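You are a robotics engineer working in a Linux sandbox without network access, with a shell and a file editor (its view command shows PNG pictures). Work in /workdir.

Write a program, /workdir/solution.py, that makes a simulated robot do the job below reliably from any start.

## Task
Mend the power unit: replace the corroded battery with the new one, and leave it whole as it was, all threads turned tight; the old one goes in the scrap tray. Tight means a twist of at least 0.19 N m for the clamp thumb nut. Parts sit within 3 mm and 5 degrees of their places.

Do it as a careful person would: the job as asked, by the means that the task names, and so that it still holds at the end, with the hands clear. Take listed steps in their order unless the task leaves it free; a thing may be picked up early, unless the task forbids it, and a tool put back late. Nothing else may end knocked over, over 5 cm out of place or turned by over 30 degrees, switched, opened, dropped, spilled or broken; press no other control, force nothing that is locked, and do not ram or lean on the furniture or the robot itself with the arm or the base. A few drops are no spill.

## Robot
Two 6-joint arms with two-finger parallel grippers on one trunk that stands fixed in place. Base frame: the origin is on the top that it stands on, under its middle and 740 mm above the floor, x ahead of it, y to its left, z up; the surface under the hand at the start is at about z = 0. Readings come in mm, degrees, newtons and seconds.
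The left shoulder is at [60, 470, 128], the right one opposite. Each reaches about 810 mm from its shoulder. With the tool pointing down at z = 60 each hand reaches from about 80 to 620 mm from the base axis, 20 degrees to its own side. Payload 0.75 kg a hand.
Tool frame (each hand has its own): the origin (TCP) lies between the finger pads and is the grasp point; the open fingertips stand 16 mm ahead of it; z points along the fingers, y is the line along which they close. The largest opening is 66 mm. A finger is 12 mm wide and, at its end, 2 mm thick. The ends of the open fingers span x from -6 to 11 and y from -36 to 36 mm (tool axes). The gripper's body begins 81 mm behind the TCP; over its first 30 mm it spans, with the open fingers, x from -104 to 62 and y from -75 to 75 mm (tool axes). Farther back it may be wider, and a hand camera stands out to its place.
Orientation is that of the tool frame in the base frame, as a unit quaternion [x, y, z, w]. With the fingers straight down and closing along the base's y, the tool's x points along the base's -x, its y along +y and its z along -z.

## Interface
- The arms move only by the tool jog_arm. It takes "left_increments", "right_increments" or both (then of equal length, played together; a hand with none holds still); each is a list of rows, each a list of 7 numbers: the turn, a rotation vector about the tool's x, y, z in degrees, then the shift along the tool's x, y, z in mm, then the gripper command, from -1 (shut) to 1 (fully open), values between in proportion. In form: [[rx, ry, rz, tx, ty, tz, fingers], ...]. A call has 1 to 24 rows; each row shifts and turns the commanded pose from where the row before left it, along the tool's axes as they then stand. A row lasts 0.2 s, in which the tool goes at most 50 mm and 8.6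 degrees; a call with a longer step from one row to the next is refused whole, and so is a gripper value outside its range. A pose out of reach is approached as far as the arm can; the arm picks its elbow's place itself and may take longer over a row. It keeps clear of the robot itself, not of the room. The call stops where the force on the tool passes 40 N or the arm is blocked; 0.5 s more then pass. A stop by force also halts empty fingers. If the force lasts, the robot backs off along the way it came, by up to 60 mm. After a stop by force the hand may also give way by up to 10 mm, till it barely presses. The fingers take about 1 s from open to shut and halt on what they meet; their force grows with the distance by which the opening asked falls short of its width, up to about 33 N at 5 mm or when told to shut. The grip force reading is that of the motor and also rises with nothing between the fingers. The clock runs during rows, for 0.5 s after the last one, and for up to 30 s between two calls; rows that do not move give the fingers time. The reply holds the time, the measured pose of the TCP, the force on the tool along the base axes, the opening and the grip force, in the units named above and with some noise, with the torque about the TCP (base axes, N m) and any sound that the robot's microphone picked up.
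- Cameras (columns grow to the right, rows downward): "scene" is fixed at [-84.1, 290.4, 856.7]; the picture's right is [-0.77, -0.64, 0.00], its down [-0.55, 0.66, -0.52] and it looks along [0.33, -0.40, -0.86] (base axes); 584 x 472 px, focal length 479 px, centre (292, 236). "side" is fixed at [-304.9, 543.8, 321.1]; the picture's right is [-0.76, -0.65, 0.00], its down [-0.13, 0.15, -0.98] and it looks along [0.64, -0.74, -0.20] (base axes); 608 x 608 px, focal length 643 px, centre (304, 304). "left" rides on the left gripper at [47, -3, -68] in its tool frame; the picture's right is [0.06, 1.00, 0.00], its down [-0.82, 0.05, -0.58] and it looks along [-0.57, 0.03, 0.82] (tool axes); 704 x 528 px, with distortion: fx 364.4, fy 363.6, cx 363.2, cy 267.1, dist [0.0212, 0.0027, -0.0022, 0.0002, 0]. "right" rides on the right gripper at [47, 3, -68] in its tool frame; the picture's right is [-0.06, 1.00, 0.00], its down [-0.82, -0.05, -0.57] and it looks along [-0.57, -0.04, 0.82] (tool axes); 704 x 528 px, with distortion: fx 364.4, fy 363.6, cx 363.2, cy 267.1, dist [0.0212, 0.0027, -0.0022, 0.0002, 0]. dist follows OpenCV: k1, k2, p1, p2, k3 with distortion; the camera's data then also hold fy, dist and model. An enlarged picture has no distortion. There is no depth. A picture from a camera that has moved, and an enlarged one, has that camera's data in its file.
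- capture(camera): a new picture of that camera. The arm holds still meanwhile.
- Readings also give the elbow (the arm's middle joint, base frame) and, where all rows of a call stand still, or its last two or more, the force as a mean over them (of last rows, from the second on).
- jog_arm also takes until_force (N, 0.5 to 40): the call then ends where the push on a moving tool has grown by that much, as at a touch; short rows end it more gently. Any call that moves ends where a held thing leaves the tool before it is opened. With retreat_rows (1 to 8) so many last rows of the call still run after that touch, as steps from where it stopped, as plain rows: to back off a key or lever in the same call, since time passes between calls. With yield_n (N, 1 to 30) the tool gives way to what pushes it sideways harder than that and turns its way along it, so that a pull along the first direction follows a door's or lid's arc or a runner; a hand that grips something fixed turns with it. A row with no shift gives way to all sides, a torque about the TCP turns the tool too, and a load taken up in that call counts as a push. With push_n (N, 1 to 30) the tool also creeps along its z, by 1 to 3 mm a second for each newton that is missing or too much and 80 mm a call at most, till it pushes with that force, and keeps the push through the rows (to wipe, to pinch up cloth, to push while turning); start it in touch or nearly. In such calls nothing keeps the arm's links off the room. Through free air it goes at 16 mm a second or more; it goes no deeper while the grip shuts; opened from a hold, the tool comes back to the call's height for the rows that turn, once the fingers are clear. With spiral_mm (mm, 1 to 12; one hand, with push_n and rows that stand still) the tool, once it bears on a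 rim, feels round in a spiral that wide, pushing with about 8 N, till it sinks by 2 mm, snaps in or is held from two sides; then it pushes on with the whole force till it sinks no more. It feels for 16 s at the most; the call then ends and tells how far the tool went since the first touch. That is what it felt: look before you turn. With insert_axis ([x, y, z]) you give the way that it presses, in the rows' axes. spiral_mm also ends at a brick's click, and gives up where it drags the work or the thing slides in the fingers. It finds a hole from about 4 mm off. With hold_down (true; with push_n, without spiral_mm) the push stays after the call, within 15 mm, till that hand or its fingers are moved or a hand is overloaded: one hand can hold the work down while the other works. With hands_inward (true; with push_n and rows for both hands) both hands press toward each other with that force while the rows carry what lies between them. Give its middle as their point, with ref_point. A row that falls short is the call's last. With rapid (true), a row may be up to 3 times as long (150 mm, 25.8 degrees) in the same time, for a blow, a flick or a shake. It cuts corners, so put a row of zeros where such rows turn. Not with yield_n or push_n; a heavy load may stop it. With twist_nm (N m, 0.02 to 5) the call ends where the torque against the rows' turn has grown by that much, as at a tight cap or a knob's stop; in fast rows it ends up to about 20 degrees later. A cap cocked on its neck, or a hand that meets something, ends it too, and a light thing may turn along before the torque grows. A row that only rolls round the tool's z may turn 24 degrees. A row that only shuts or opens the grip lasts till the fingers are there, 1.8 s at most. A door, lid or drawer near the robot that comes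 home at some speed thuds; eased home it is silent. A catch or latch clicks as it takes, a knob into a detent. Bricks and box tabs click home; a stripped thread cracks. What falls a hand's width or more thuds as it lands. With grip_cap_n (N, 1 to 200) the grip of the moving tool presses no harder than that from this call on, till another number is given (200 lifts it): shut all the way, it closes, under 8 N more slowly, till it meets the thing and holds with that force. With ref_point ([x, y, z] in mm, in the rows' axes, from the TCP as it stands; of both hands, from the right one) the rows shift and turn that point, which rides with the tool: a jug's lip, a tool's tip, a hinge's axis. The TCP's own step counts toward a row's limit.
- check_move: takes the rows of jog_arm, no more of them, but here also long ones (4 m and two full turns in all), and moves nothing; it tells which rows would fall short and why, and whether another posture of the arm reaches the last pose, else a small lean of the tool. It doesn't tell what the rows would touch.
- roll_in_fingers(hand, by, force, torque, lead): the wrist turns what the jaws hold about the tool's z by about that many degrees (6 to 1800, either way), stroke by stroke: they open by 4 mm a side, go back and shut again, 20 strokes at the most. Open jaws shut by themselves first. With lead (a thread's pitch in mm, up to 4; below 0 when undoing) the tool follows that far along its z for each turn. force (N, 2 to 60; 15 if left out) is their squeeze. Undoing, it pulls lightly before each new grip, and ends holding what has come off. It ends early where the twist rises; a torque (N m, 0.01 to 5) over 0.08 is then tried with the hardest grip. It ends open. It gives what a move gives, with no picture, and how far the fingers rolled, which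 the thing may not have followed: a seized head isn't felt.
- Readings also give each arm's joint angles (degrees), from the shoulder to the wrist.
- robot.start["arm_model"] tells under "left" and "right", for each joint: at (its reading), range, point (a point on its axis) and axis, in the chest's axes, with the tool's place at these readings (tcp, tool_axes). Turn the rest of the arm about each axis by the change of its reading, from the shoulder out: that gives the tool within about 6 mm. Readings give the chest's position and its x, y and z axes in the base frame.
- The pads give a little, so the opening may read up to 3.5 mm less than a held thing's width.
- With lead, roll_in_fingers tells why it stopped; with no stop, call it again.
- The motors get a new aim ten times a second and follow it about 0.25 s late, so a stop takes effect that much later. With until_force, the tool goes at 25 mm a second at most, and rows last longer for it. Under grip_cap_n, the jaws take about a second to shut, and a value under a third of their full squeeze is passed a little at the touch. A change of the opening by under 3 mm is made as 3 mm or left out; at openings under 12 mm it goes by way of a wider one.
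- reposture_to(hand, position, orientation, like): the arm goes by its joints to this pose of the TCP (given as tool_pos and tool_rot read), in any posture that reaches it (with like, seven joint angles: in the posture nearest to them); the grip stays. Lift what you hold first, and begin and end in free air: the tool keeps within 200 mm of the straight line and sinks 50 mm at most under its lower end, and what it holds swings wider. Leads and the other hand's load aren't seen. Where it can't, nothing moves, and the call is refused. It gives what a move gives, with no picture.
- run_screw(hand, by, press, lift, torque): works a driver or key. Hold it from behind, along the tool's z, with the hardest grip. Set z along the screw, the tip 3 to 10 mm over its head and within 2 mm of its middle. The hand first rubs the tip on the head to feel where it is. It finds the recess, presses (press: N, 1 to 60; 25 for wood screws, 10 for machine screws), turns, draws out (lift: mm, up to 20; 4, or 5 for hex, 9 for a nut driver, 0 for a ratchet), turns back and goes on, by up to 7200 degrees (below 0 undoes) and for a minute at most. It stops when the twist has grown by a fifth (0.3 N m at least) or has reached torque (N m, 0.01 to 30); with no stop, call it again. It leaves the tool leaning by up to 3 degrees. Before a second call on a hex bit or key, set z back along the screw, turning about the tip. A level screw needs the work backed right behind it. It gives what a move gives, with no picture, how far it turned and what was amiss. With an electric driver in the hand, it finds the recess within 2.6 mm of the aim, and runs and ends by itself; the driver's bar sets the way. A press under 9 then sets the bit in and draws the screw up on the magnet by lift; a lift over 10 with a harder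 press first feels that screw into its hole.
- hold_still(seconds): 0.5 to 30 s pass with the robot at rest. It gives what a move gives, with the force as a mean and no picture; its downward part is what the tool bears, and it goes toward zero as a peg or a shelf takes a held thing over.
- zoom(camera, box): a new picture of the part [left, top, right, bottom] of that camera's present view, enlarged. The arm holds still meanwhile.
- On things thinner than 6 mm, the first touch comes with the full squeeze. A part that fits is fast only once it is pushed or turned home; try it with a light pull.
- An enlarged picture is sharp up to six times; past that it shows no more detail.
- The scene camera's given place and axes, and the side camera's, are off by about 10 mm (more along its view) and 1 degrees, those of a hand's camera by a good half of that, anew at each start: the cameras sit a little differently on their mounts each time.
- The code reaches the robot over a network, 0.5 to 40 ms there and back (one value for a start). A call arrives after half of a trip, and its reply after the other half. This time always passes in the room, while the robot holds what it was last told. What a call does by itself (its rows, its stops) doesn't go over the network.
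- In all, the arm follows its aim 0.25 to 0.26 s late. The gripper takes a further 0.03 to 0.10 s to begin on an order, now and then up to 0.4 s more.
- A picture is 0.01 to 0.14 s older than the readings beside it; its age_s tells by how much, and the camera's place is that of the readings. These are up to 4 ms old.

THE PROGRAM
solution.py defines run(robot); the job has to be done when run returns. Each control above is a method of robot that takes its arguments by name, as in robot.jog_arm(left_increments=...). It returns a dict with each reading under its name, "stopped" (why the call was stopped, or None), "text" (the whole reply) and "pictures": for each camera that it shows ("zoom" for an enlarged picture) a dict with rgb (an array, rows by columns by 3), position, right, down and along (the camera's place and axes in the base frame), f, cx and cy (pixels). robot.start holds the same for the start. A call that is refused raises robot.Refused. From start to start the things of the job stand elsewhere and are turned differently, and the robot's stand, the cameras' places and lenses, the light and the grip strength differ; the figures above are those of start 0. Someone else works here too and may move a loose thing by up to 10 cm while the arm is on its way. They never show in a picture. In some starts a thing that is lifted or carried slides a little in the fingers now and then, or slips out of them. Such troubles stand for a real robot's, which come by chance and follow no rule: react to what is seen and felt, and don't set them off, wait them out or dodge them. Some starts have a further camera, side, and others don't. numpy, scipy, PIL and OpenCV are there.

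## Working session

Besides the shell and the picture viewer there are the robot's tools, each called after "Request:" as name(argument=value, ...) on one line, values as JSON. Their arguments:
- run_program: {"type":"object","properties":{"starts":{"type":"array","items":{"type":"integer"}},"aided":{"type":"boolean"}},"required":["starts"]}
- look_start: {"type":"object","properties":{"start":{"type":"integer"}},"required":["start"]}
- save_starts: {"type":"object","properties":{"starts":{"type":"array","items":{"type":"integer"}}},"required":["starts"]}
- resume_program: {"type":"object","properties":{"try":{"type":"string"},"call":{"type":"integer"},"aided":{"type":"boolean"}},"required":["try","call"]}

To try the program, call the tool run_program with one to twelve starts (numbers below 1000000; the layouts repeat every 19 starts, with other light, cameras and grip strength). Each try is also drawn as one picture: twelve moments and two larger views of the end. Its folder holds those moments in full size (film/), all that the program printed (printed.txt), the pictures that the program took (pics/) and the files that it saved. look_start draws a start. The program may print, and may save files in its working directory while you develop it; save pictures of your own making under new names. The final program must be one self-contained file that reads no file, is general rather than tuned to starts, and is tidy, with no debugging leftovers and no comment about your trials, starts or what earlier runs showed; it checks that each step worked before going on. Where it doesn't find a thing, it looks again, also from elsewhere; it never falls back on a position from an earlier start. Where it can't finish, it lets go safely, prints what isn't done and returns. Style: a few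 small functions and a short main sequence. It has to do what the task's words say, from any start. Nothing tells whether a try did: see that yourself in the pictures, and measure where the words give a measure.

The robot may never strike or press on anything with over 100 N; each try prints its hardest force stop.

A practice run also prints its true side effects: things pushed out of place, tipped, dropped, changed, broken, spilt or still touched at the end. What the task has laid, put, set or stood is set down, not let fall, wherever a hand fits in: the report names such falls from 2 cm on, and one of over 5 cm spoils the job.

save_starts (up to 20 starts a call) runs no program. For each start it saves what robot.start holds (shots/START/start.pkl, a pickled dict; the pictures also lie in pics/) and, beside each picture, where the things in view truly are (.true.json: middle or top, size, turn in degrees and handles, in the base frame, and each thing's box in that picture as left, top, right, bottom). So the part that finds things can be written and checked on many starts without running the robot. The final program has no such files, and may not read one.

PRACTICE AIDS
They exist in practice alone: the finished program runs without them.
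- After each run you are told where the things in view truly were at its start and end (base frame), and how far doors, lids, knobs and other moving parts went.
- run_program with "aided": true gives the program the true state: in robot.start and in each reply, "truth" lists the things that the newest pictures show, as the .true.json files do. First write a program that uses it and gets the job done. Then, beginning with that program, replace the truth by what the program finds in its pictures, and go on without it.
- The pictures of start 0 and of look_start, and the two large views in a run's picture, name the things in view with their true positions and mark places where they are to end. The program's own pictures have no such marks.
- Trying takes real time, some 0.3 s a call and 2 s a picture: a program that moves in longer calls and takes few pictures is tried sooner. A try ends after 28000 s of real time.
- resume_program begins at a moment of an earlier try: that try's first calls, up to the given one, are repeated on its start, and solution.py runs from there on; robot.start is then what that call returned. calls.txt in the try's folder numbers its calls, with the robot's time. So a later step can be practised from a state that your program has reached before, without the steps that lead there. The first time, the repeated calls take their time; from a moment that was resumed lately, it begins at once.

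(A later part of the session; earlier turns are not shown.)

```bash
cd /workdir; ls; wc -l src/*.py; cat tools/mk.sh; cat src/a_base.py
```

```text
__pycache__
dev
pics
runs
shots
solution.py
src
st_b0.pkl
st_c0.pkl
st_c1.pkl
st_e0.pkl
st_m0.pkl
st_m1.pkl
st_n0.pkl
st_n1.pkl
st_n2.pkl
st_o0.pkl
start0
tools
  366 src/a_base.py
  222 src/b_arm.py
  358 src/c_job.py
   27 src/t_log.py
   21 src/t_spot.py
   13 src/x1.py
   96 src/z_hooks.py
 1103 total
#!/bin/bash
# mk.sh 'RESUME' 'LAST' [experiment file]
cd /workdir/src; { cat a_base.py b_arm.py c_job.py; echo; echo "RESUME=${1:-None}; LAST=${2:-None}; VERBOSE=${V:-1}"; cat z_hooks.py; [ -n "$3" ] && cat $3; } > ../solution.py; python3 -m py_compile ../solution.py && echo built
"""Replace the battery of the power unit. Lengths are in mm, angles in degrees.

Each hand camera matches solid models of the things to the edges in its picture. A few such
views of the unit calibrate the arms; a fresh view precedes every grasp and every fitting.
"""
import itertools

import cv2
import numpy as np
from numpy.linalg import inv, norm
from scipy.optimize import least_squares
from scipy.spatial import ConvexHull
from scipy.spatial.transform import Rotation


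class Trouble(Exception):
    """A step did not work out."""


# ---------------------------------------------------------------- geometry

def pose(shift=(0, 0, 0), turn=(0, 0, 0)):
    T = np.eye(4)
    T[:3, :3] = cv2.Rodrigues(np.radians(np.array(turn, float)))[0]
    T[:3, 3] = shift
    return T


def pose_of(origin, axes):
    return pose(origin, Rotation.from_matrix(np.transpose(axes)).as_rotvec(degrees=True))


def down(point, yaw):
    """The tool at a point, fingers down."""
    return pose(point, (0, 0, yaw)) @ pose(turn=(0, 180, 0))


def raised(T, height):
    return pose((0, 0, height)) @ T


def gap(A, B):
    """The shift and the turn that take pose A to pose B."""
    turn = Rotation.from_matrix(B[:3, :3] @ A[:3, :3].T).as_rotvec(degrees=True)
    return np.r_[B[:3, 3] - A[:3, 3], turn]


def apply(T, points):
    return np.asarray(points, float) @ T[:3, :3].T + T[:3, 3]


def grid(*axes):
    return np.stack(np.meshgrid(*axes, indexing="ij"), -1).reshape(-1, len(axes)).astype(float)


class Solid:
    """A coloured convex body. One that is not 'matched' only hides others."""

    def __init__(self, corners, colour, matched=True):
        self.corners, self.colour, self.matched = np.array(corners, float), colour, matched
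        hull = ConvexHull(self.corners)
        faces = hull.equations
        self.planes = faces[np.unique(faces.round(5), axis=0, return_index=True)[1]]
        edges = np.array([(i, j, *np.delete(hull.simplices[i], k))
                          for i, near in enumerate(hull.neighbors) for k, j in enumerate(near)
                          if j > i and faces[i, :3] @ faces[j, :3] < 0.99999])
        self.edge_faces, self.edges = faces[edges[:, :2]], self.corners[edges[:, 2:]]

    def heights(self, points):
        return points @ self.planes[:, :3].T + self.planes[:, 3]

    def hit(self, eye, rays):
        slope = rays @ self.planes[:, :3].T
        reach = -self.heights(eye) / np.where(abs(slope) < 1e-9, 1e-9, slope)
        enter = np.where(slope <= -1e-9, reach, 0).max(1)
        leave = np.where(slope > -1e-9, reach, np.inf).min(1)
        return np.where(enter < leave, enter, np.inf)


def box(x, y, z, colour, bevel=0, matched=True):
    corners = grid(x, y, z)
    if bevel:
        inward = np.sign(corners.mean(0) - corners) * bevel
        corners = np.vstack([corners + inward * axes for axes in 1 - np.eye(3)])
    return Solid(corners, colour, matched)


def drum(y, radius, z, colour):
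    angles = np.arange(12) * np.pi / 6
    corners = [(radius * np.cos(a), y + radius * np.sin(a), h) for a in angles for h in z]
    return Solid(corners, colour, matched=False)


def walls(x, y, z, thick, colour):
    return [box((x[0], x[0] + thick), y, z, colour), box((x[1] - thick, x[1]), y, z, colour),
            box(x, (y[0], y[0] + thick), z, colour), box(x, (y[1] - thick, y[1]), z, colour)]


def cast(bodies, eye, rays):
    """How far each ray goes till it meets one of the bodies, and the colour there."""
    depth, colour = np.full(len(rays), np.inf), np.tile(np.array(TABLE, float), (len(rays), 1))
    for solids, T in bodies:
        own_eye, own_rays = apply(inv(T), eye), rays @ T[:3, :3]
        for solid in solids:
            reach = solid.hit(own_eye, own_rays)
            colour[reach < depth] = solid.colour
            depth = np.minimum(reach, depth)
    return depth, colour


# ---------------------------------------------------------------- the things

TABLE, CREAM, BLACK, DARK = (120, 122, 120), (205, 195, 170), (40, 38, 36), (58, 56, 54)
GREY, STEEL, RED, BLUE = (112, 104, 90), (150, 150, 150), (160, 35, 30), (30, 80, 160)
YELLOW, GREEN, BOARD, LIME = (220, 165, 30), (38, 100, 55), (18, 72, 42), (60, 140, 70)
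STUDS = (-68, 68)

UNIT = [box((-47, 103), (-100, 160), (0, 6.3), CREAM),
        *walls((-47, 103), (-100, 160), (0, 22.7), 2.8, CREAM)[1:],
        *walls((-26.15, 26.15), (-53.15, 53.15), (6.3, 18.1), 3.8, BLACK),
        box((63.9, 98.3), (-84.7, 75.1), (6.3, 9.7), BOARD),
        box((91, 98.5), (-67, 62), (9.7, 20), LIME, matched=False),
        box((-26, -7.6), (112.2, 148), (6.3, 20), LIME),
        box((27.2, 88.5), (104.7, 149.9), (6.3, 39.4), DARK),
        box((43, 72.9), (100.3, 154), (6.3, 45.2), YELLOW, bevel=4.8),
        box((30.3, 47.7), (27.1, 44.7), (6.3, 58.4), BLACK),
        box((30.3, 47.7), (-44.7, -27.1), (6.3, 58.4), RED),
        *[box((35, 43), (y - 4, y + 4), (58.4, 64.8), YELLOW, matched=False) for y in (-36, 36)],
        *[drum(y, 3, (6.3, 77), STEEL) for y in STUDS]]
TRAY = [box((-60, 60), (-85, 85), (0, 4), RED), *walls((-60, 60), (-85, 85), (0, 30), 3, RED)]
CONNECTOR = [box((-18.6, 18.6), (-45.8, 45.8), (0, 10), YELLOW),
             box((-7, 7), (-20, 20), (10, 26), YELLOW),
             box((-1, 4), (-36, -30), (10, 10.1), RED, matched=False),
             box((3, 6), (31, 39), (10, 10.1), BLACK, matched=False)]
BAR = [box((-8.85, 8.85), (-81.85, 81.85), (0, 10), BLUE)]
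NUT = [drum(0, 12, (0, 12), STEEL)]


def battery(colour):
    return [box((-21.35, 21.35), (-48.35, 48.35), (0, 52), colour),
            box((10, 21), (-45, -27), (52, 52.2), RED), box((10, 21), (27, 45), (52, 52.2), BLACK),
            *[box((12, 19), (y - 3.5, y + 3.5), (52, 55), STEEL, matched=False) for y in (-36, 36)]]


def gripper(opening):
    """The fingers, their carriers and the camera, in the tool frame."""
    solids = [box((30, 70), (-25, 25), (-100, -58), BLACK, matched=False)]
    for side in (1, -1):
        def section(x, y, z):
            return grid(x, side * (opening / 2 + np.array(y)), [z])
        tip, knuckle = section((-2, 8), (0, 1.6), 16), section((-14.6, 18), (3, 16.8), -24)
        root = [*section((-15, 20), (2, 30), -24), *section((-25, 36), (3, 45), -55)]
        solids += [Solid([*tip, *knuckle], BLACK), Solid(root, BLACK, matched=False)]
    return solids


class Thing:
    """Its frame stands on the middle of its foot, with y along its length."""

    def __init__(self, name, solids, grip=0, width=0, seat=(0, 0, 0), entry=0):
        self.name, self.solids = name, solids
        self.grip = grip            # height of the TCP when it is held
        self.width = width          # across the fingers
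        self.seat = pose(seat)      # its place in the unit
        self.entry = entry          # height over the seat at which it first meets the unit
        self.carrier, self.place = None, None

    @property
    def pose(self):
        return self.carrier.pose @ self.place if self.carrier else self.place

    def put(self, T, carrier=None):
        """Note where it is, and whether the unit or an arm carries it."""
        self.carrier, self.place = carrier, inv(carrier.pose) @ T if carrier else T


# ---------------------------------------------------------------- seeing

def camera_pose(data):
    return pose_of(data["position"], [data["right"], data["down"], data["along"]])


class Picture:
    """A camera's picture; 'fingers' are the bodies that always stand in its way."""

    def __init__(self, data, place=None, fingers=()):
        self.image = cv2.GaussianBlur(data["rgb"].astype(np.float32), (0, 0), 0.7)
        self.place, self.fingers = camera_pose(data) if place is None else place, list(fingers)
        self.focal = np.array([data["f"], data.get("fy", data["f"])])
        self.centre = np.array([data["cx"], data["cy"]]) - 0.5
        self.dist = np.array(data.get("dist", np.zeros(5)), float)

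    def pixels(self, T, points):
        seen = apply(inv(self.place) @ T, points)
        xy = seen[..., :2] / np.maximum(seen[..., 2:], 1e-3)
        r2 = np.minimum((xy * xy).sum(-1, keepdims=True), 4)
        k1, k2, p1, p2, _ = self.dist
        scale = 1 + k1 * r2 + k2 * r2 * r2 + 2 * (xy @ (p2, p1))[..., None]
        return (xy * scale + r2 * (p2, p1)) * self.focal + self.centre

    def trace(self, bodies, pixels):
        flat = ((pixels - self.centre) / self.focal).reshape(-1, 1, 2)
        xy = cv2.undistortPoints(flat, np.eye(3), self.dist)[:, 0]
        rays = np.c_[xy, np.ones(len(xy))] @ self.place[:3, :3].T
        return cast([*bodies, *self.fingers], self.place[:3, 3], rays)

    def shows(self, pixels):
        return ((pixels > 4) & (pixels < np.array(self.image.shape[1::-1]) - 5)).all(-1)

    def clear(self):
        """An image that is 1 where no finger is in the way and 0 elsewhere."""
        rows, columns = self.image.shape[:2]
        pixels = grid(np.arange(2, rows, 4), np.arange(2, columns, 4))[:, ::-1]
        free = np.isinf(self.trace([], pixels)[0]).reshape(len(range(2, rows, 4)), -1)
        return cv2.resize(cv2.erode(free.astype(np.float32), None), (columns, rows))


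def sample(image, pixels):
    return cv2.remap(image, pixels.astype(np.float32), None, cv2.INTER_LINEAR)


def shades(rgb):
    """Hue and, with less weight, brightness; other light only adds a constant to them."""
    mix = np.array([[1, -1, 0], [0.5, 0.5, -1], [0.15, 0.15, 0.15]], np.float32)
    return np.log(np.float32(rgb) + 12) @ mix.T


def marks(bodies, eye, count, margin=14):
    """Points that the eye sees on a thing and on the table around it, with their colours."""
    corners = np.vstack([apply(T, solid.corners) for solids, T in bodies for solid in solids])
    shadow = (eye + (corners - eye) * eye[2] / np.maximum(eye[2] - corners[:, 2:], 50))[:, :2]
    low, size = shadow.min(0) - margin, np.ptp(shadow, axis=0) + 2 * margin
    counts = np.ceil(size * np.sqrt(count / size.prod()))
    rays = grid(*[a + s * (np.arange(n) + 0.5) / n for a, s, n in zip(low, size, counts)], [0]) - eye
    depth, colour = cast(bodies, eye, rays)
    return eye + np.minimum(depth, 1)[:, None] * rays, colour


def spot(picture, bodies, middle, span):
    """A thing's rough pose on the table, within a span around a point, and how well it fits."""
    image, clear = shades(picture.image), picture.clear()
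    neutral = (clear > 0.95) & (norm(image[..., :2], axis=-1) < 0.4)
    image = cv2.GaussianBlur(np.dstack([image - np.median(image[neutral], axis=0), clear]), (0, 0), 1.5)
    best, around = pose((*middle, 0)), np.arange(0, 360, 15)
    for turns, reach, step, count in ((around[::2], span, 14, 70), (around, (42, 42), 7, 200),
                                      (grid(range(-12, 13, 3), (0, 180)).sum(1), (9, 9), 3, 900)):
        shifts, results = grid(*[np.arange(-r, r + 1, step) for r in reach], [0]), []
        for T in (best @ pose(turn=(0, 0, yaw)) for yaw in turns):
            points, colours = marks(bodies, apply(inv(T), picture.place[:3, 3]), count)
            found = sample(image, picture.pixels(pose(), apply(T, points) + shifts[:, None]))
            shown = found[..., 3:] > 0.95
            a, b = shown * found[..., :3], shown * (shades(colours) - shades(TABLE))
            energy = np.maximum((a * a + b * b).sum((1, 2)), 1.2 * (b * b).sum((1, 2)).max() + 1e-3)
            score = 2 * (a * b).sum((1, 2)) / energy * np.minimum(1, shown.mean((1, 2)) / 0.6)
            results.append((score.max(), pose(shifts[score.argmax()]) @ T))
        score, best = max(results, key=lambda result: result[0])
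    return best, score


def outline(picture, bodies, T, others, spacing):
    """Points on the visible outlines: in the model, in the picture, the normals, the colour steps."""
    eye, rows = apply(inv(T), picture.place[:3, 3]), []
    for solid in (solid for solid in bodies[0][0] if solid.matched):
        facing = solid.edge_faces @ (*eye, 1) > 0
        for a, b in solid.edges[facing[:, 0] != facing[:, 1]]:
            count = round(norm(b - a) * picture.focal[0] / norm((a + b) / 2 - eye) / spacing) or 1
            rows += [(a + (b - a) * (k + 0.5) / count, b - a, solid.corners.mean(0), solid.colour)
                     for k in range(count)]
    points, along, inside, colour = np.transpose(rows, (1, 0, 2))
    pixels = picture.pixels(T, points)
    normal = (picture.pixels(T, points + 0.001 * along) - pixels)[:, ::-1] * (1, -1)
    inward = picture.pixels(T, points + 0.01 * (inside - points)) - pixels
    normal *= (-np.sign((inward * normal).sum(1)) / (norm(normal, axis=1) + 1e-12))[:, None]
    depth = apply(inv(picture.place) @ T, points)[:, 2]
    scene = [(solids, T @ place) for solids, place in bodies] + others
    (behind, beside), (before, own) = (picture.trace(scene, pixels + s * normal) for s in (1.5, -1.5))
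    step = colour - beside
    keep = (picture.shows(pixels) & (own == colour).all(1) & (behind > depth - 3)
            & (abs(before - depth) < 25) & (norm(step, axis=1) > 25))
    if keep.sum() < 25:
        raise Trouble("too little of the thing is in view")
    return points[keep], pixels[keep], normal[keep], step[keep]


def nudged(T, change, pivot):
    return T @ pose((0, 0, pivot)) @ pose(change[:3], change[3:]) @ pose((0, 0, -pivot))


def pixel_rates(picture, T, points, pivot):
    """How the points move in the picture with each of the six ways to change the pose."""
    now = picture.pixels(T, points)
    return np.array([picture.pixels(nudged(T, e / 100, pivot), points) - now for e in np.eye(6)]) * 100


def search_edges(picture, bodies, T, others, doubt, pivot):
    """Try many poses about T, from coarse to fine, for the one whose outline lies on edges."""
    points, pixels, normal, step = outline(picture, bodies, T, others, 7)
    rates = pixel_rates(picture, T, points, pivot) * doubt[:, None, None]
    ways, effect, _ = np.linalg.svd((rates * normal).sum(-1) / np.sqrt(len(points)), False)
    size = norm(step, axis=1, keepdims=True)
    step = (step / size / (size + 30)).astype(np.float32)
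    rng = np.random.default_rng(0)
    tries, blur = rng.normal(0, 1.3, (3000, 6)), max(effect[0] / 3, 2)
    while True:
        image, at = cv2.GaussianBlur(picture.image, (0, 0), 0.6 * blur), np.tensordot(tries, rates, 1)
        inner, outer = (np.clip(pixels + at + s * normal, 0, np.array(image.shape[1::-1]) - 1)
                        for s in (-blur, blur))
        rise = np.einsum("tpc,pc->tp", sample(image, inner) - sample(image, outer), step)
        tries = tries[np.argsort(0.003 * (tries ** 2).sum(1) - np.tanh(2 * rise).mean(1))[:40]]
        if blur <= 1.5:
            return nudged(T, tries[0] * doubt, pivot)
        spread = rng.normal(size=(1500, 6)) * np.minimum(0.5 * blur / (effect + 1e-6), 0.5)
        tries, blur = np.vstack([tries, rng.choice(tries, 1500) + spread @ ways.T]), 0.72 * blur


def nearest_edges(picture, pixels, normal, step, reach):
    """How far along each normal the expected colour step lies, and whether there is one."""
    offsets = np.arange(-reach - 2, reach + 3)
    profile = sample(picture.image, pixels[:, None] + offsets[:, None] * normal[:, None])
    rise = np.einsum("poc,pc->po", profile[:, :-2] - profile[:, 2:], step / norm(step, axis=1)[:, None])
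    before, here, after, offsets = rise[:, :-2], rise[:, 1:-1], rise[:, 2:], offsets[2:-2]
    merit = (here >= before) * (here >= after) * (here > 5) * np.sqrt(abs(here))
    best = np.arange(len(pixels)), (merit * np.exp(-0.5 * (offsets / reach) ** 2)).argmax(1)
    fraction = 0.5 * (before - after) / np.minimum(before - 2 * here + after, -1e-6)
    return offsets[best[1]] + np.clip(fraction[best], -0.5, 0.5), merit[best] > 0


def fit_edges(picture, bodies, guess, others, doubt, pivot):
    """The pose that lays the outline on the picture's edges, and the share of it that fits."""
    doubt = np.array(doubt, float)
    T = search_edges(picture, bodies, guess, others, doubt, pivot)
    for reach in (5, 4, 3, 2):
        points, pixels, normal, step = outline(picture, bodies, T, others, 5)
        miss, found = nearest_edges(picture, pixels, normal, step, reach)
        rates = (pixel_rates(picture, T, points, pivot) * normal).sum(-1)
        moved = gap(pose(), pose((0, 0, -pivot)) @ inv(guess) @ T @ pose((0, 0, pivot)))
        change = np.zeros(6)
        for scale in reach / np.array([2, 3, 4, 5, 5]):
            weight = 0.1 * found / (scale + (miss - change @ rates) ** 2 / scale) ** 2
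            change = np.linalg.solve(rates * weight @ rates.T + np.diag(doubt ** -2),
                                     rates @ (weight * miss) - moved / doubt ** 2)
        T = nudged(T, change, pivot)
    return T, np.mean(found & (abs(miss - change @ rates) < 1))


def fit_rings(picture, guess, span, scale=4):
    """A nut's pose from the circles of its hole and its rim, and how clearly they show."""
    def plane(half):
        steps = np.arange(-half * scale, half * scale + 1) / scale
        return grid(steps, steps, [12]).reshape(len(steps), len(steps), 3)

    points, ring = plane(span + 13), plane(13) @ (1, 1j, 0)
    pixels = picture.pixels(guess, points)
    image = cv2.GaussianBlur(np.log(sample(picture.image, pixels).mean(-1) + 20), (0, 0), 1)
    slope = (np.gradient(image, axis=0) + 1j * np.gradient(image, axis=1)) * scale
    slope *= sample(picture.clear(), pixels) > 0.95
    lines = slope ** 2 / (abs(slope) ** 2 + 0.05 ** 2)
    score = 1
    for field, order, radius, width in ((lines, 2, 3.3, 0.4), (lines, 2, 11, 0.7)):
        band = np.exp(-0.5 * ((abs(ring) - radius) / width) ** 2)
        kernel = band / band.sum() * np.exp(1j * order * np.angle(ring))
        match = sum(cv2.matchTemplate(part(field).astype(np.float32), part(kernel).astype(np.float32),
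                                      cv2.TM_CCORR) for part in (np.real, np.imag))
        score = score * np.sqrt(np.maximum(match, 0))
    best = np.array(np.unravel_index(score.argmax(), score.shape)) / scale - span
    return guess @ pose((*best, 0)), score.max()
```

```bash
cd /workdir; cat src/b_arm.py
```

```text
# ---------------------------------------------------------------- the arms

JOINTS = [0, 1, 3, 4, 5, 6]                             # the model's third joint is fixed
PLAY = np.array([0.09, 0.85, 0.23, 0.1, 0.17, 0.08])    # friction leaves each joint this far behind
FINE = np.array([0.04, 0.15, 0.05, 0.05, 0.05, 0.1])    # smaller steps are not worth making
SHOULDER = np.eye(6)[1]
SAG = np.array([0, -0.6, 0, 0, 0, 0])                   # the aim that makes up for the arm's weight
WRIST, STRETCH, REACH = 200, 590, 568                   # wrist to TCP; shoulder to wrist; to work
OVER_ALL = 95                                           # clears everything on the unit


class Arm:
    """Poses are true ones: the joint readings 'q' with the calibrated 'offset' added."""

    def __init__(self, robot, name):
        self.robot, self.name = robot, name
        model, chest = robot.start["arm_model"][name], np.array(robot.start["chest position"])
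        self.points, self.axes, self.zero, self.limits = (
            np.array(model[key])[JOINTS] for key in ("point", "axis", "at", "range"))
        self.points += chest
        self.shoulder, self.home = self.points[1], pose_of(chest + model["tcp"], model["tool_axes"])
        self.sense = np.sign(self.axes[5] @ self.home[:3, 2])
        self.offset, self.opening, self.held, self.views = np.zeros(6), 66, None, []
        self.read(robot.start)
        self.aim = self.q
        self.given_mount = inv(self.pose) @ camera_pose(robot.start["pictures"][name])
        self.mount = self.rough_mount = self.given_mount

    def chain(self, q):
        """The tool's pose at these joint angles, and its rates of change with them."""
        T, axes, points = pose(), [], []
        for point, axis, angle in zip(self.points, self.axes, q - self.zero):
            axes.append(T[:3, :3] @ axis)
            points.append(apply(T, point))
            turn = pose(turn=axis * angle)
            turn[:3, 3] = point - apply(turn, point)
            T = T @ turn
        T = T @ self.home
        return T, np.hstack([np.radians(np.cross(axes, T[:3, 3] - points)), axes]).T

    def solve(self, goal, q):
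        for _ in range(40):
            T, rates = self.chain(q)
            step = np.linalg.lstsq(rates, gap(T, goal), rcond=None)[0]
            q = q + step / max(1, abs(step).max() / 15)
            if abs(step).max() < 0.01:
                break
        return (q + 180) % 360 - 180

    def joints_for(self, goal):
        """The readings at a pose; the tool leans outward if it can't get there otherwise."""
        outward = goal[:3, 3] - self.shoulder
        lean, T = pose(turn=np.cross(outward, (0, 0, 1)) / norm(outward[:2])), goal.copy()
        for _ in range(60):
            if norm(outward - WRIST * T[:3, 2]) > STRETCH:
                T[:3, :3] = lean[:3, :3] @ T[:3, :3]
        q = self.solve(T, self.q + self.offset) - self.offset
        return np.clip(q, self.limits[:, 0] + 2, self.limits[:, 1] - 2)

    def distance(self, T):
        return norm(T[:2, 3] - self.shoulder[:2])

    @property
    def pose(self):
        return self.chain(self.q + self.offset)[0]

    def read(self, reply):
        pos, rot, angles, self.width, self.force = (reply[f"{self.name}_{key}"] for key in (
            "tool_pos", "tool_rot", "joint angles", "gripper_width", "ft_force"))
        self.q = self.solve(pose_of(pos, Rotation.from_quat(rot).as_matrix().T), np.array(angles)[JOINTS])
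        return reply

    def picture(self):
        data = self.robot.capture(camera=self.name)["pictures"][self.name]
        self.q = self.solve(camera_pose(data) @ inv(self.given_mount), self.q)
        return Picture(data, self.pose @ self.mount, [(gripper(self.width)[1:], self.pose)])

    def jog(self, aims, **options):
        """Lead the joints' aim through these angles."""
        at, rows = self.chain(self.aim + SAG)[0], []
        for goal in (self.chain(aim + SAG)[0] for aim in aims):
            step = gap(pose(), inv(at) @ goal)
            for left in range(int(max(norm(step[:3]) / 45, norm(step[3:]) / 8)) + 1, 0, -1):
                step = gap(pose(), inv(at) @ goal) / left
                shift, turn = step[:3].round(1), step[3:].round(2)
                rows.append([*turn.tolist(), *shift.tolist()])
                at = at @ pose(shift, turn)
        self.aim = aims[-1]
        return self.play(rows, **options)

    def play(self, rows, **options):
        rows, heard = [[*row, float(self.opening / 33 - 1)] for row in rows], ""
        for first in range(0, len(rows), 24):
            reply = self.read(self.robot.jog_arm(**{self.name + "_increments": rows[first:first + 24]},
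                                                 **options))
            heard += reply["text"]
            if reply["stopped"]:
                self.aim = self.q - SAG
                raise Trouble(reply["stopped"])
        return heard

    def forget_push(self):
        self.aim = self.q + np.clip(self.aim - self.q, -PLAY, PLAY)

    def move(self, goal, step=30, touching=False):
        """Go in a straight line, each joint aimed ahead by as much as friction holds it back."""
        start, way = self.pose[:3, 3], self.joints_for(goal) - self.q
        ahead = np.where(abs(way) > FINE, np.sign(way) * PLAY, np.clip(self.aim - self.q, -PLAY, PLAY))
        count, aims = int(max(norm(goal[:3, 3] - start) / step, abs(way).max() / 7)) + 1, []
        for part in np.arange(1, count + 1) / count:
            T = self.chain(self.q + self.offset + part * way)[0]
            T[:3, 3] = start + part * (goal[:3, 3] - start)
            aims.append(self.joints_for(T) + ahead)
        heard = self.jog(aims)
        if not touching:
            self.forget_push()
        return heard

    def settle(self, goal, within=0.5):
        """Move and correct, till the tool is within so many mm sideways and as many degrees."""
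        for _ in range(12):
            self.move(goal, step=10)
            if norm(gap(self.pose, goal) * (1, 1, 0.25, 0.7, 0.7, 1.2)) < within:
                break

    def hover(self, goal, height):
        """The pose above a goal from which the shoulder alone leads down to it."""
        return self.chain(self.joints_for(goal) + self.offset - SHOULDER * np.degrees(height / self.distance(goal)))[0]

    def dip(self, depth, force):
        """Sink by the shoulder alone, which keeps the tool best on its line; whether it touched."""
        level, free = self.pose[2, 3] - depth, self.force[2]
        aim = self.aim + SHOULDER * (self.q + 0.7 * PLAY - self.aim)
        for step in np.arange(0.2, 5, 0.2):
            self.jog([aim + SHOULDER * step])
            print("      dip", gap(pose(), self.pose)[:3], self.force)
            if self.force[2] > free + force or self.pose[2, 3] < level:
                break
        return self.pose[2, 3] > level

    def feel_around(self):
        """Press down and search in a spiral for the way in."""
        reply = self.read(self.robot.jog_arm(**{self.name + "_increments": [[0] * 6 + [-1]] * 3},
                                             push_n=8, spiral_mm=3))
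        self.aim = self.q - SAG
        self.forget_push()

    def travel(self, goal):
        """Go up, across and down, so that the fingers and what they hold clear the unit."""
        level = OVER_ALL + (self.held.grip if self.held else 16)
        if norm(gap(self.pose, goal)[[0, 1, 5]]) > 15:
            if self.pose[2, 3] < level - 5:
                self.move(raised(self.pose, level - self.pose[2, 3]), step=20)
            if goal[2, 3] < level:
                self.move(raised(goal, level - goal[2, 3]))
        self.move(goal, step=20 if goal[2, 3] < level else 30)

    def lower(self, goal, force):
        """Sink toward a pose and on past it, till something pushes back with this force."""
        heard, free = "", min(self.force[2], 0)
        for height in np.arange(self.pose[2, 3] - goal[2, 3] - 2, -12 - force, -2):
            heard += self.move(raised(goal, height), step=1.5, touching=True)
            if self.force[2] > free + force:
                return heard
        raise Trouble("nothing was felt under the tool")

    def twist(self, angle, **options):
        """Roll the wrist alone to this angle, counted clockwise from its middle."""
        turn = angle - self.sense * self.aim[5]
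        count = int(abs(turn) / 22) + 1
        step = round(float(turn) / count, 2)
        self.aim = self.aim + (0, 0, 0, 0, 0, self.sense * step * count)
        self.play([[0, 0, step, 0, 0, 0]] * count, **options)

    def gives(self):
        """Whether what the fingers hold follows a light pull."""
        start, aim = self.pose, self.aim
        for height in range(2, 16, 2):
            self.move(raised(start, height), touching=True)
            print("      pull", height, gap(start, self.pose)[:3], self.force)
            if self.force[2] < -10:
                break
            if self.pose[2, 3] > start[2, 3] + 4:
                return True
        self.jog([aim])
        return False

    def open(self, opening):
        self.opening, self.held = opening, None
        self.play([[0] * 6] * 3)

    def rest(self):
        goal = down((260, self.shoulder[1], 250), 0)
        if norm(gap(self.pose, goal)) > 40:
            self.travel(goal)


def calibrate(arms, unit):
    """Find the joint offsets and camera mounts under which all views agree on the unit's pose."""
    def misfit(x):
        unit.put(pose((*x[:2], 0), (0, 0, x[2])))
        errors = []
        for arm, own in zip(arms, x[3:].reshape(-1, 12)):
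            arm.offset, arm.mount = own[:6], pose(own[6:9], own[9:]) @ arm.rough_mount
            errors += [own / (4, 2, 2, 4, 4, 4, 3, 1, 1, 0.7, 0.7, 0.3)]
            errors += [gap(arm.chain(q + arm.offset)[0] @ arm.mount @ seen, unit.pose)
                       / (0.7, 0.7, 0.7, 0.25, 0.25, 0.25) for q, seen in arm.views]
        return np.concatenate(errors)

    start = np.r_[gap(pose(), unit.pose)[[0, 1, 5]], np.zeros(12 * len(arms))]
    plain = least_squares(misfit, start, max_nfev=15).x
    misfit(least_squares(misfit, plain, loss="soft_l1", max_nfev=15).x)


def mount_camera(arm):
    """Find where the hand's camera sits, from the outline of the fingers in its picture."""
    picture = Picture(arm.robot.capture(camera=arm.name)["pictures"][arm.name], arm.mount)
    doubt, fingers = (6, 4, 7, 0.4, 0.4, 0.4), [(gripper(arm.width)[1:], pose())]
    tool, share = fit_edges(picture, fingers, pose(), [], doubt, 0)
    arm.mount = arm.rough_mount = inv(tool) @ arm.mount
```

```bash
cd /workdir; cat src/c_job.py
```

```text
# ---------------------------------------------------------------- the work place

# How far off a thing may be, along and about its own axes.
SPOTTED, NEARLY, JUST_SEEN = (9, 9, 20, 4, 4, 4), (5, 5, 3, 1.2, 1.2, 3), (2, 2, 1.5, 0.7, 0.7, 1)
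IN_FINGERS = (1, 2.5, 2.5, 3, 1, 1)
SWING, PITCH, THREAD = 165, 1.0, 6      # the wrist's turn to either side; mm a turn; mm in all


class Bench:
    """The arms, and what is known of the things before them."""

    def __init__(self, robot):
        self.robot, self.arms = robot, [Arm(robot, "right"), Arm(robot, "left")]
        self.unit, self.tray = Thing("power unit", UNIT, 60), Thing("scrap tray", TRAY, 30)
        self.old = Thing("old battery", battery(GREY), 48, 43, (0, 0, 7), 12)
        self.new = Thing("new battery", battery(GREEN), 48, 43, (0, 0, 7), 12)
        self.bar = Thing("clamp bar", BAR, 19, 18, (0, 0, 59), 18)
        self.nuts = [Thing("thumb nut", NUT, 20, 24, (0, y, 69), 8) for y in STUDS]
        self.connector = Thing("connector", CONNECTOR, 29, 14, (28.6, 0, 59), 7)
        self.things = [self.unit, self.tray, self.old, self.new, self.bar, *self.nuts, self.connector]
        self.suspect = None
        for part in (self.old, self.bar, *self.nuts, self.connector):
            part.carrier, part.place = self.unit, part.seat

    def bodies(self, thing):
        """A thing and the parts on it, in its own frame."""
        return [(thing.solids, pose())] + [(t.solids, t.place) for t in self.things if t.carrier is thing]

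    def besides(self, thing):
        """All else that has been found."""
        return [(t.solids, t.pose) for t in self.things
                if t is not thing and t.carrier is not thing and t.place is not None]

    def use(self, arm):
        for other in self.arms:
            if other is not arm:
                other.rest()
        return arm

    def nearest(self, T):
        return min(self.arms, key=lambda arm: arm.distance(T))

    def look(self, picture, thing, doubt):
        """Bring a thing's pose up to date from a picture."""
        if thing.solids is NUT:
            T, share = fit_rings(picture, thing.pose, round(2 * max(doubt[:2])))
        else:
            T, share = fit_edges(picture, self.bodies(thing), thing.pose, self.besides(thing),
                                 doubt, thing.grip)
        if share < (0.25 if thing.solids is NUT else 0.4):
            raise Trouble(f"the {thing.name} is not where it was thought to be")
        if not (thing.solids is NUT and thing.carrier and norm(gap(thing.pose, T)[:3]) < 2):
            thing.put(T, thing.carrier)

    def hunches(self, thing):
        """Places to look for a thing: where it was, where a fixed camera sees it, then everywhere."""
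        if thing.place is not None:
            yield from thing.pose[:2, 3] + grid((0, -90, 90), [0])
        self.use(None)
        for camera in ("scene", "side"):
            if camera in self.robot.start["pictures"]:
                picture = Picture(self.robot.capture(camera=camera)["pictures"][camera])
                yield spot(picture, self.bodies(thing), (280, 0), (240, 560))[0][:2, 3]
        yield from grid((250, 120, 380), (-100, 150, -350, 350))

    def find(self, thing):
        """Search the table for a thing; gives the arm that saw it and that arm's picture."""
        for middle in self.hunches(thing):
            above = down((*middle, 285), 0) @ pose((30, 0, 0))
            arm = self.use(next((a for a in self.arms if a.held), self.nearest(above)))
            above[:2, 3] += (arm.shoulder - above[:3, 3])[:2] * max(0, 1 - 430 / arm.distance(above))
            arm.travel(above)
            picture = arm.picture()
            T, score = spot(picture, self.bodies(thing), middle, (140, 140))
            if score > 0.55:
                thing.put(T)
                try:
                    self.look(picture, thing, NEARLY if arm.views else SPOTTED)
                    return arm, picture
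                except Trouble as trouble:
                    print(trouble)
        raise Trouble(f"the {thing.name} can't be found")

    def survey(self):
        """Find the unit, calibrate both arms on it, then find the tray and the new battery."""
        self.use(None)
        for arm in self.arms:
            mount_camera(arm)
        self.add_view(*self.find(self.unit))
        for arm in sorted(self.arms, key=lambda arm: -len(arm.views)):
            side = np.sign(arm.shoulder[1])
            for height, yaw in ((210, 0), (150, 90), (140, 0), (150, -90), (160, -170)):
                T = self.unit.pose @ down((15, 20, height), side * yaw)
                T[:2, 3] += (arm.shoulder - T[:3, 3])[:2] * max(0, 1 - 510 / arm.distance(T))
                self.use(arm).travel(T)
                self.add_view(arm, arm.picture())
            if len(arm.views) < 3:
                raise Trouble(f"the {arm.name} arm could not be calibrated")
        self.find(self.tray)
        self.find(self.new)

    def add_view(self, arm, picture):
        try:
            if not arm.views:
                self.unit.put(spot(picture, self.bodies(self.unit), self.unit.pose[:2, 3], (70, 70))[0])
            self.look(picture, self.unit, NEARLY if len(arm.views) > 1 else SPOTTED)
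        except Trouble as trouble:
            return print(trouble)
        arm.views.append((arm.q, inv(picture.place) @ self.unit.pose))
        calibrate(self.arms, self.unit)

    def free_place(self, thing, arms):
        """The nearest pose on the table that these arms reach, with room for thing and gripper."""
        taken = np.vstack([apply(T, a + (b - a) * np.linspace(0, 1, int(norm(b - a) / 8) + 2)[:, None])
                           for solids, T in self.besides(thing) for solid in solids for a, b in solid.edges])
        needs = [(thing.solids, pose())] + [(gripper(thing.width + 20), grasp) for grasp in grasps(thing)]
        unit = gap(pose(), self.unit.pose)
        spots = grid(np.arange(70, unit[0] + 40, 10), np.arange(-450, 451, 10), [0])
        for point in spots[np.argsort(norm(spots - thing.pose[:3, 3], axis=1))]:
            if (norm(point) > 145 and all(200 < arm.distance(pose(point)) < REACH - 15 for arm in arms)
                    and norm(taken[:, :2] - point[:2], axis=1).min() > 20):
                for T in (pose(point, (0, 0, unit[5] + yaw)) for yaw in (0, 90, -90)):
                    if (not any(covers(body, point) for body in self.besides(thing)) and
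                            all(solid.heights(apply(inv(T @ place), taken)).max(1).min() > 12
                                for solids, place in needs for solid in solids)):
                        return T
        raise Trouble(f"there is no room for the {thing.name}")


def covers(body, point):
    solids, T = body
    return solids[0].heights(apply(inv(T), point + (0, 0, 2))).max() < 0


def grasps(thing):
    return [down((0, 0, thing.grip), yaw) for yaw in (90, -90)]


# ---------------------------------------------------------------- the steps

def reach_for(bench, arm, thing, destination):
    """Bring the open fingers around a thing, watching it on the way."""
    grasp = min(grasps(thing), key=lambda grasp: max(
        abs(arm.joints_for(T @ grasp)[5]) for T in (thing.pose, destination)))
    watched = thing.carrier or thing
    bench.use(arm).open(min(thing.width + 20, 66))
    length = thing.solids[0].corners[:, 1].max()
    arm.travel(thing.pose @ grasp @ pose((length - 25, 0, -70)))
    bench.suspect = watched
    bench.look(arm.picture(), watched, NEARLY)
    arm.move(raised(thing.pose @ grasp, 42))
    arm.settle(raised(thing.pose @ grasp, 20 + thing.solids[0].corners[:, 2].max() - thing.grip + 8), 1)
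    bench.look(arm.picture(), watched, JUST_SEEN)
    bench.suspect = None
    arm.settle(thing.pose @ grasp, 0.8)


def close_on(bench, arm, thing):
    arm.open(0)
    if abs(arm.width - thing.width) > 4:
        raise Trouble(f"the fingers missed the {thing.name}")
    held = gap(pose(), inv(thing.pose) @ arm.pose @ pose(turn=(0, 180, 0)))
    arm.held = thing
    thing.put(inv(pose((0, held[1] * (thing.solids is not NUT), held[2]), (0, 0, 90 * np.sign(held[5]))) @ pose(turn=(0, 180, 0))))
    thing.carrier = arm


def lift(bench, arm, thing, height):
    arm.move(raised(arm.pose, height), step=1.5, touching=True)
    arm.move(raised(arm.pose, 10), step=5)
    bench.look(arm.picture(), thing, IN_FINGERS)


def let_go(arm, thing, carrier=None):
    thing.put(thing.pose, carrier)
    arm.move(arm.pose, touching=True)
    arm.open(min(thing.width + 16, 66))
    arm.move(raised(arm.pose, 35), step=8)


def easiest(arm, nut, destination):
    """A nut is round: count its turn in the fingers so that the wrist gets there most easily."""
    options = [pose(nut.place[:3, 3]) @ pose(turn=Rotation.from_matrix(grasp[:3, :3].T).as_rotvec(degrees=True))
               for grasp in grasps(nut)]
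    return min(options, key=lambda T: abs(arm.joints_for(destination @ inv(T))[5]))


def set_down(bench, arm, thing, place):
    if thing.solids is NUT:
        thing.place = easiest(arm, thing, place)
    arm.travel(raised(place, 14) @ inv(thing.place))
    bench.look(arm.picture(), thing, IN_FINGERS)
    arm.move(raised(place, 6) @ inv(thing.place), step=4)
    arm.lower(place @ inv(thing.place), 7)
    let_go(arm, thing)
    flat = gap(pose(), thing.pose)
    thing.put(pose((*flat[:2], place[2, 3]), (0, 0, flat[5])))


def stroke(arm, way, level):
    """Take a new grip on a nut with the TCP at this level, and turn it down (1) or up (-1)."""
    arm.open(34)
    if way * (arm.pose[2, 3] - level) > 2:
        arm.jog([arm.aim + arm.joints_for(raised(arm.pose, -2 * way)) - arm.q])
    arm.twist(-way * SWING)
    arm.open(0)
    arm.twist(way * SWING)
    print("   stroke", way, gap(pose(), arm.pose)[:3], arm.width, arm.q[5] - arm.aim[5], DEV["reply"][arm.name + "_ft_force"], DEV["reply"][arm.name + "_torque"])


def unscrew(bench, arm, nut):
    """Undo a nut; the fingers keep hold of it once it is free."""
    level, rise = arm.pose[2, 3], 2 * SWING / 360 * PITCH
    for count in range(16):
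        stroke(arm, -1, level + min(count * rise, THREAD))
        if (count + 1.6) * rise > THREAD and arm.gives():
            nut.put(inv(down((0, 0, nut.grip), 0)))
            nut.carrier, arm.held = arm, nut
            return
    raise Trouble("the thumb nut does not come off")


def screw_on(bench, arm, nut):
    """Run a nut down its stud and tighten it."""
    level, rise = arm.pose[2, 3], 2 * SWING / 360 * PITCH
    nut.carrier, nut.place = bench.unit, nut.seat
    for count in range(1, 5):
        stroke(arm, 1, level - count * rise)
    arm.open(34)
    arm.twist(0)
    for attempt in range(4):
        reply = arm.read(arm.robot.roll_in_fingers(hand=arm.name, by=540, lead=PITCH, force=25, torque=0.3))
        arm.aim, arm.opening = arm.q - SAG, arm.width
        print(reply["stopped"], gap(bench.unit.pose @ nut.seat, arm.pose)[:3], reply["text"][-300:])
        if reply["stopped"]:
            break
    arm.open(40)
    arm.move(raised(arm.pose, 25), step=8)


def take_out(bench, part, place=None):
    arm = bench.arms[0] if place is not None else bench.nearest(part.pose)
    place = bench.free_place(part, [arm]) if place is None else place
    reach_for(bench, arm, part, place)
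    if part.solids is NUT:
        unscrew(bench, arm, part)
    else:
        close_on(bench, arm, part)
    lift(bench, arm, part, 22 if part is bench.connector else part.entry + 4)
    set_down(bench, arm, part, place)


def fetch(bench, part):
    """Have the other arm set a part down within reach of the arm that is to fit it."""
    seat = bench.unit.pose @ part.seat
    arm = min(bench.arms, key=lambda arm: max(arm.distance(part.pose), arm.distance(seat)))
    if max(arm.distance(part.pose), arm.distance(seat)) > REACH:
        helper, arm = bench.nearest(part.pose), bench.nearest(seat)
        place = bench.free_place(part, bench.arms)
        reach_for(bench, helper, part, place)
        close_on(bench, helper, part)
        lift(bench, helper, part, 5)
        set_down(bench, helper, part, place)
    return arm


def pick_up(bench, part):
    arm = fetch(bench, part)
    reach_for(bench, arm, part, bench.unit.pose @ part.seat)
    if part.solids is NUT:
        angle = arm.sense * arm.aim[5]
        arm.twist(angle - 90 * np.sign(angle))
        arm.open(0)
        arm.open(40)
        arm.twist(angle)
    close_on(bench, arm, part)
    lift(bench, arm, part, 5)
    return arm


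def line_up(bench, arm, part):
    """Hold a part just over its seat."""
    def entry():
        return bench.unit.pose @ raised(part.seat, part.entry) @ inv(part.place)

    if part.solids is NUT:
        part.place = easiest(arm, part, bench.unit.pose @ part.seat)
    arm.travel(raised(entry(), 25))
    picture = arm.picture()
    bench.look(picture, part, IN_FINGERS)
    bench.look(picture, bench.unit, NEARLY)
    arm.settle(arm.hover(entry(), 6), 1)
    bench.look(arm.picture(), bench.unit, JUST_SEEN)
    if part.solids is NUT:
        before = part.pose
        arm.twist(-SWING)
        part.place = part.place @ pose(turn=(0, 0, gap(part.pose, before)[5]))
    arm.settle(arm.hover(entry(), 5))


def home(bench, arm, part):
    """Push a part that has found its way in down to its seat; whether it got there."""
    seat = bench.unit.pose @ part.seat
    if part.solids is NUT:
        arm.move(raised(arm.pose, -1.5), touching=True)
        print("   back", gap(seat, arm.pose)[:3], arm.force)
        arm.twist(SWING)
        print("   forth", gap(seat, arm.pose)[:3], arm.force)
        return not arm.gives()
    goal = seat @ inv(part.place)
    heard = arm.lower(goal, 32 if part is bench.connector else 22)
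    print("seated", gap(seat, part.pose))
    return gap(seat, part.pose)[2] < 2.5


def put_in(bench, part):
    arm = pick_up(bench, part)
    for attempt in range(6):
        line_up(bench, arm, part)
        touched = arm.dip(9, 5)
        print("dipped", touched, gap(bench.unit.pose @ part.seat, part.pose))
        if touched and attempt:
            arm.feel_around()
        if home(bench, arm, part):
            break
        arm.move(raised(arm.pose, 20), step=5)
    else:
        raise Trouble(f"the {part.name} does not go in")
    if part.solids is NUT:
        return screw_on(bench, arm, part)
    let_go(arm, part, bench.unit)
    part.place = part.seat


def persist(bench, step):
    for attempt in range(3):
        try:
            return step()
        except Trouble as trouble:
            print("trouble:", trouble)
            if not bench.suspect:
                raise
            bench.find(bench.suspect)
            bench.suspect = None
    raise Trouble("gave up")


def steps(bench):
    return [("survey", bench.survey), ("fetch", lambda: fetch(bench, bench.new)),
            ("conn", lambda: take_out(bench, bench.connector)),
            ("nut0", lambda: take_out(bench, bench.nuts[0])), ("nut1", lambda: take_out(bench, bench.nuts[1])),
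            ("bar", lambda: take_out(bench, bench.bar)),
            ("old", lambda: take_out(bench, bench.old, raised(bench.tray.pose, 4))),
            ("NEW", lambda: put_in(bench, bench.new)), ("BAR", lambda: put_in(bench, bench.bar)),
            ("NUT1", lambda: put_in(bench, bench.nuts[1])), ("NUT0", lambda: put_in(bench, bench.nuts[0])),
            ("CONN", lambda: put_in(bench, bench.connector)), ("rest", lambda: bench.use(None))]
```

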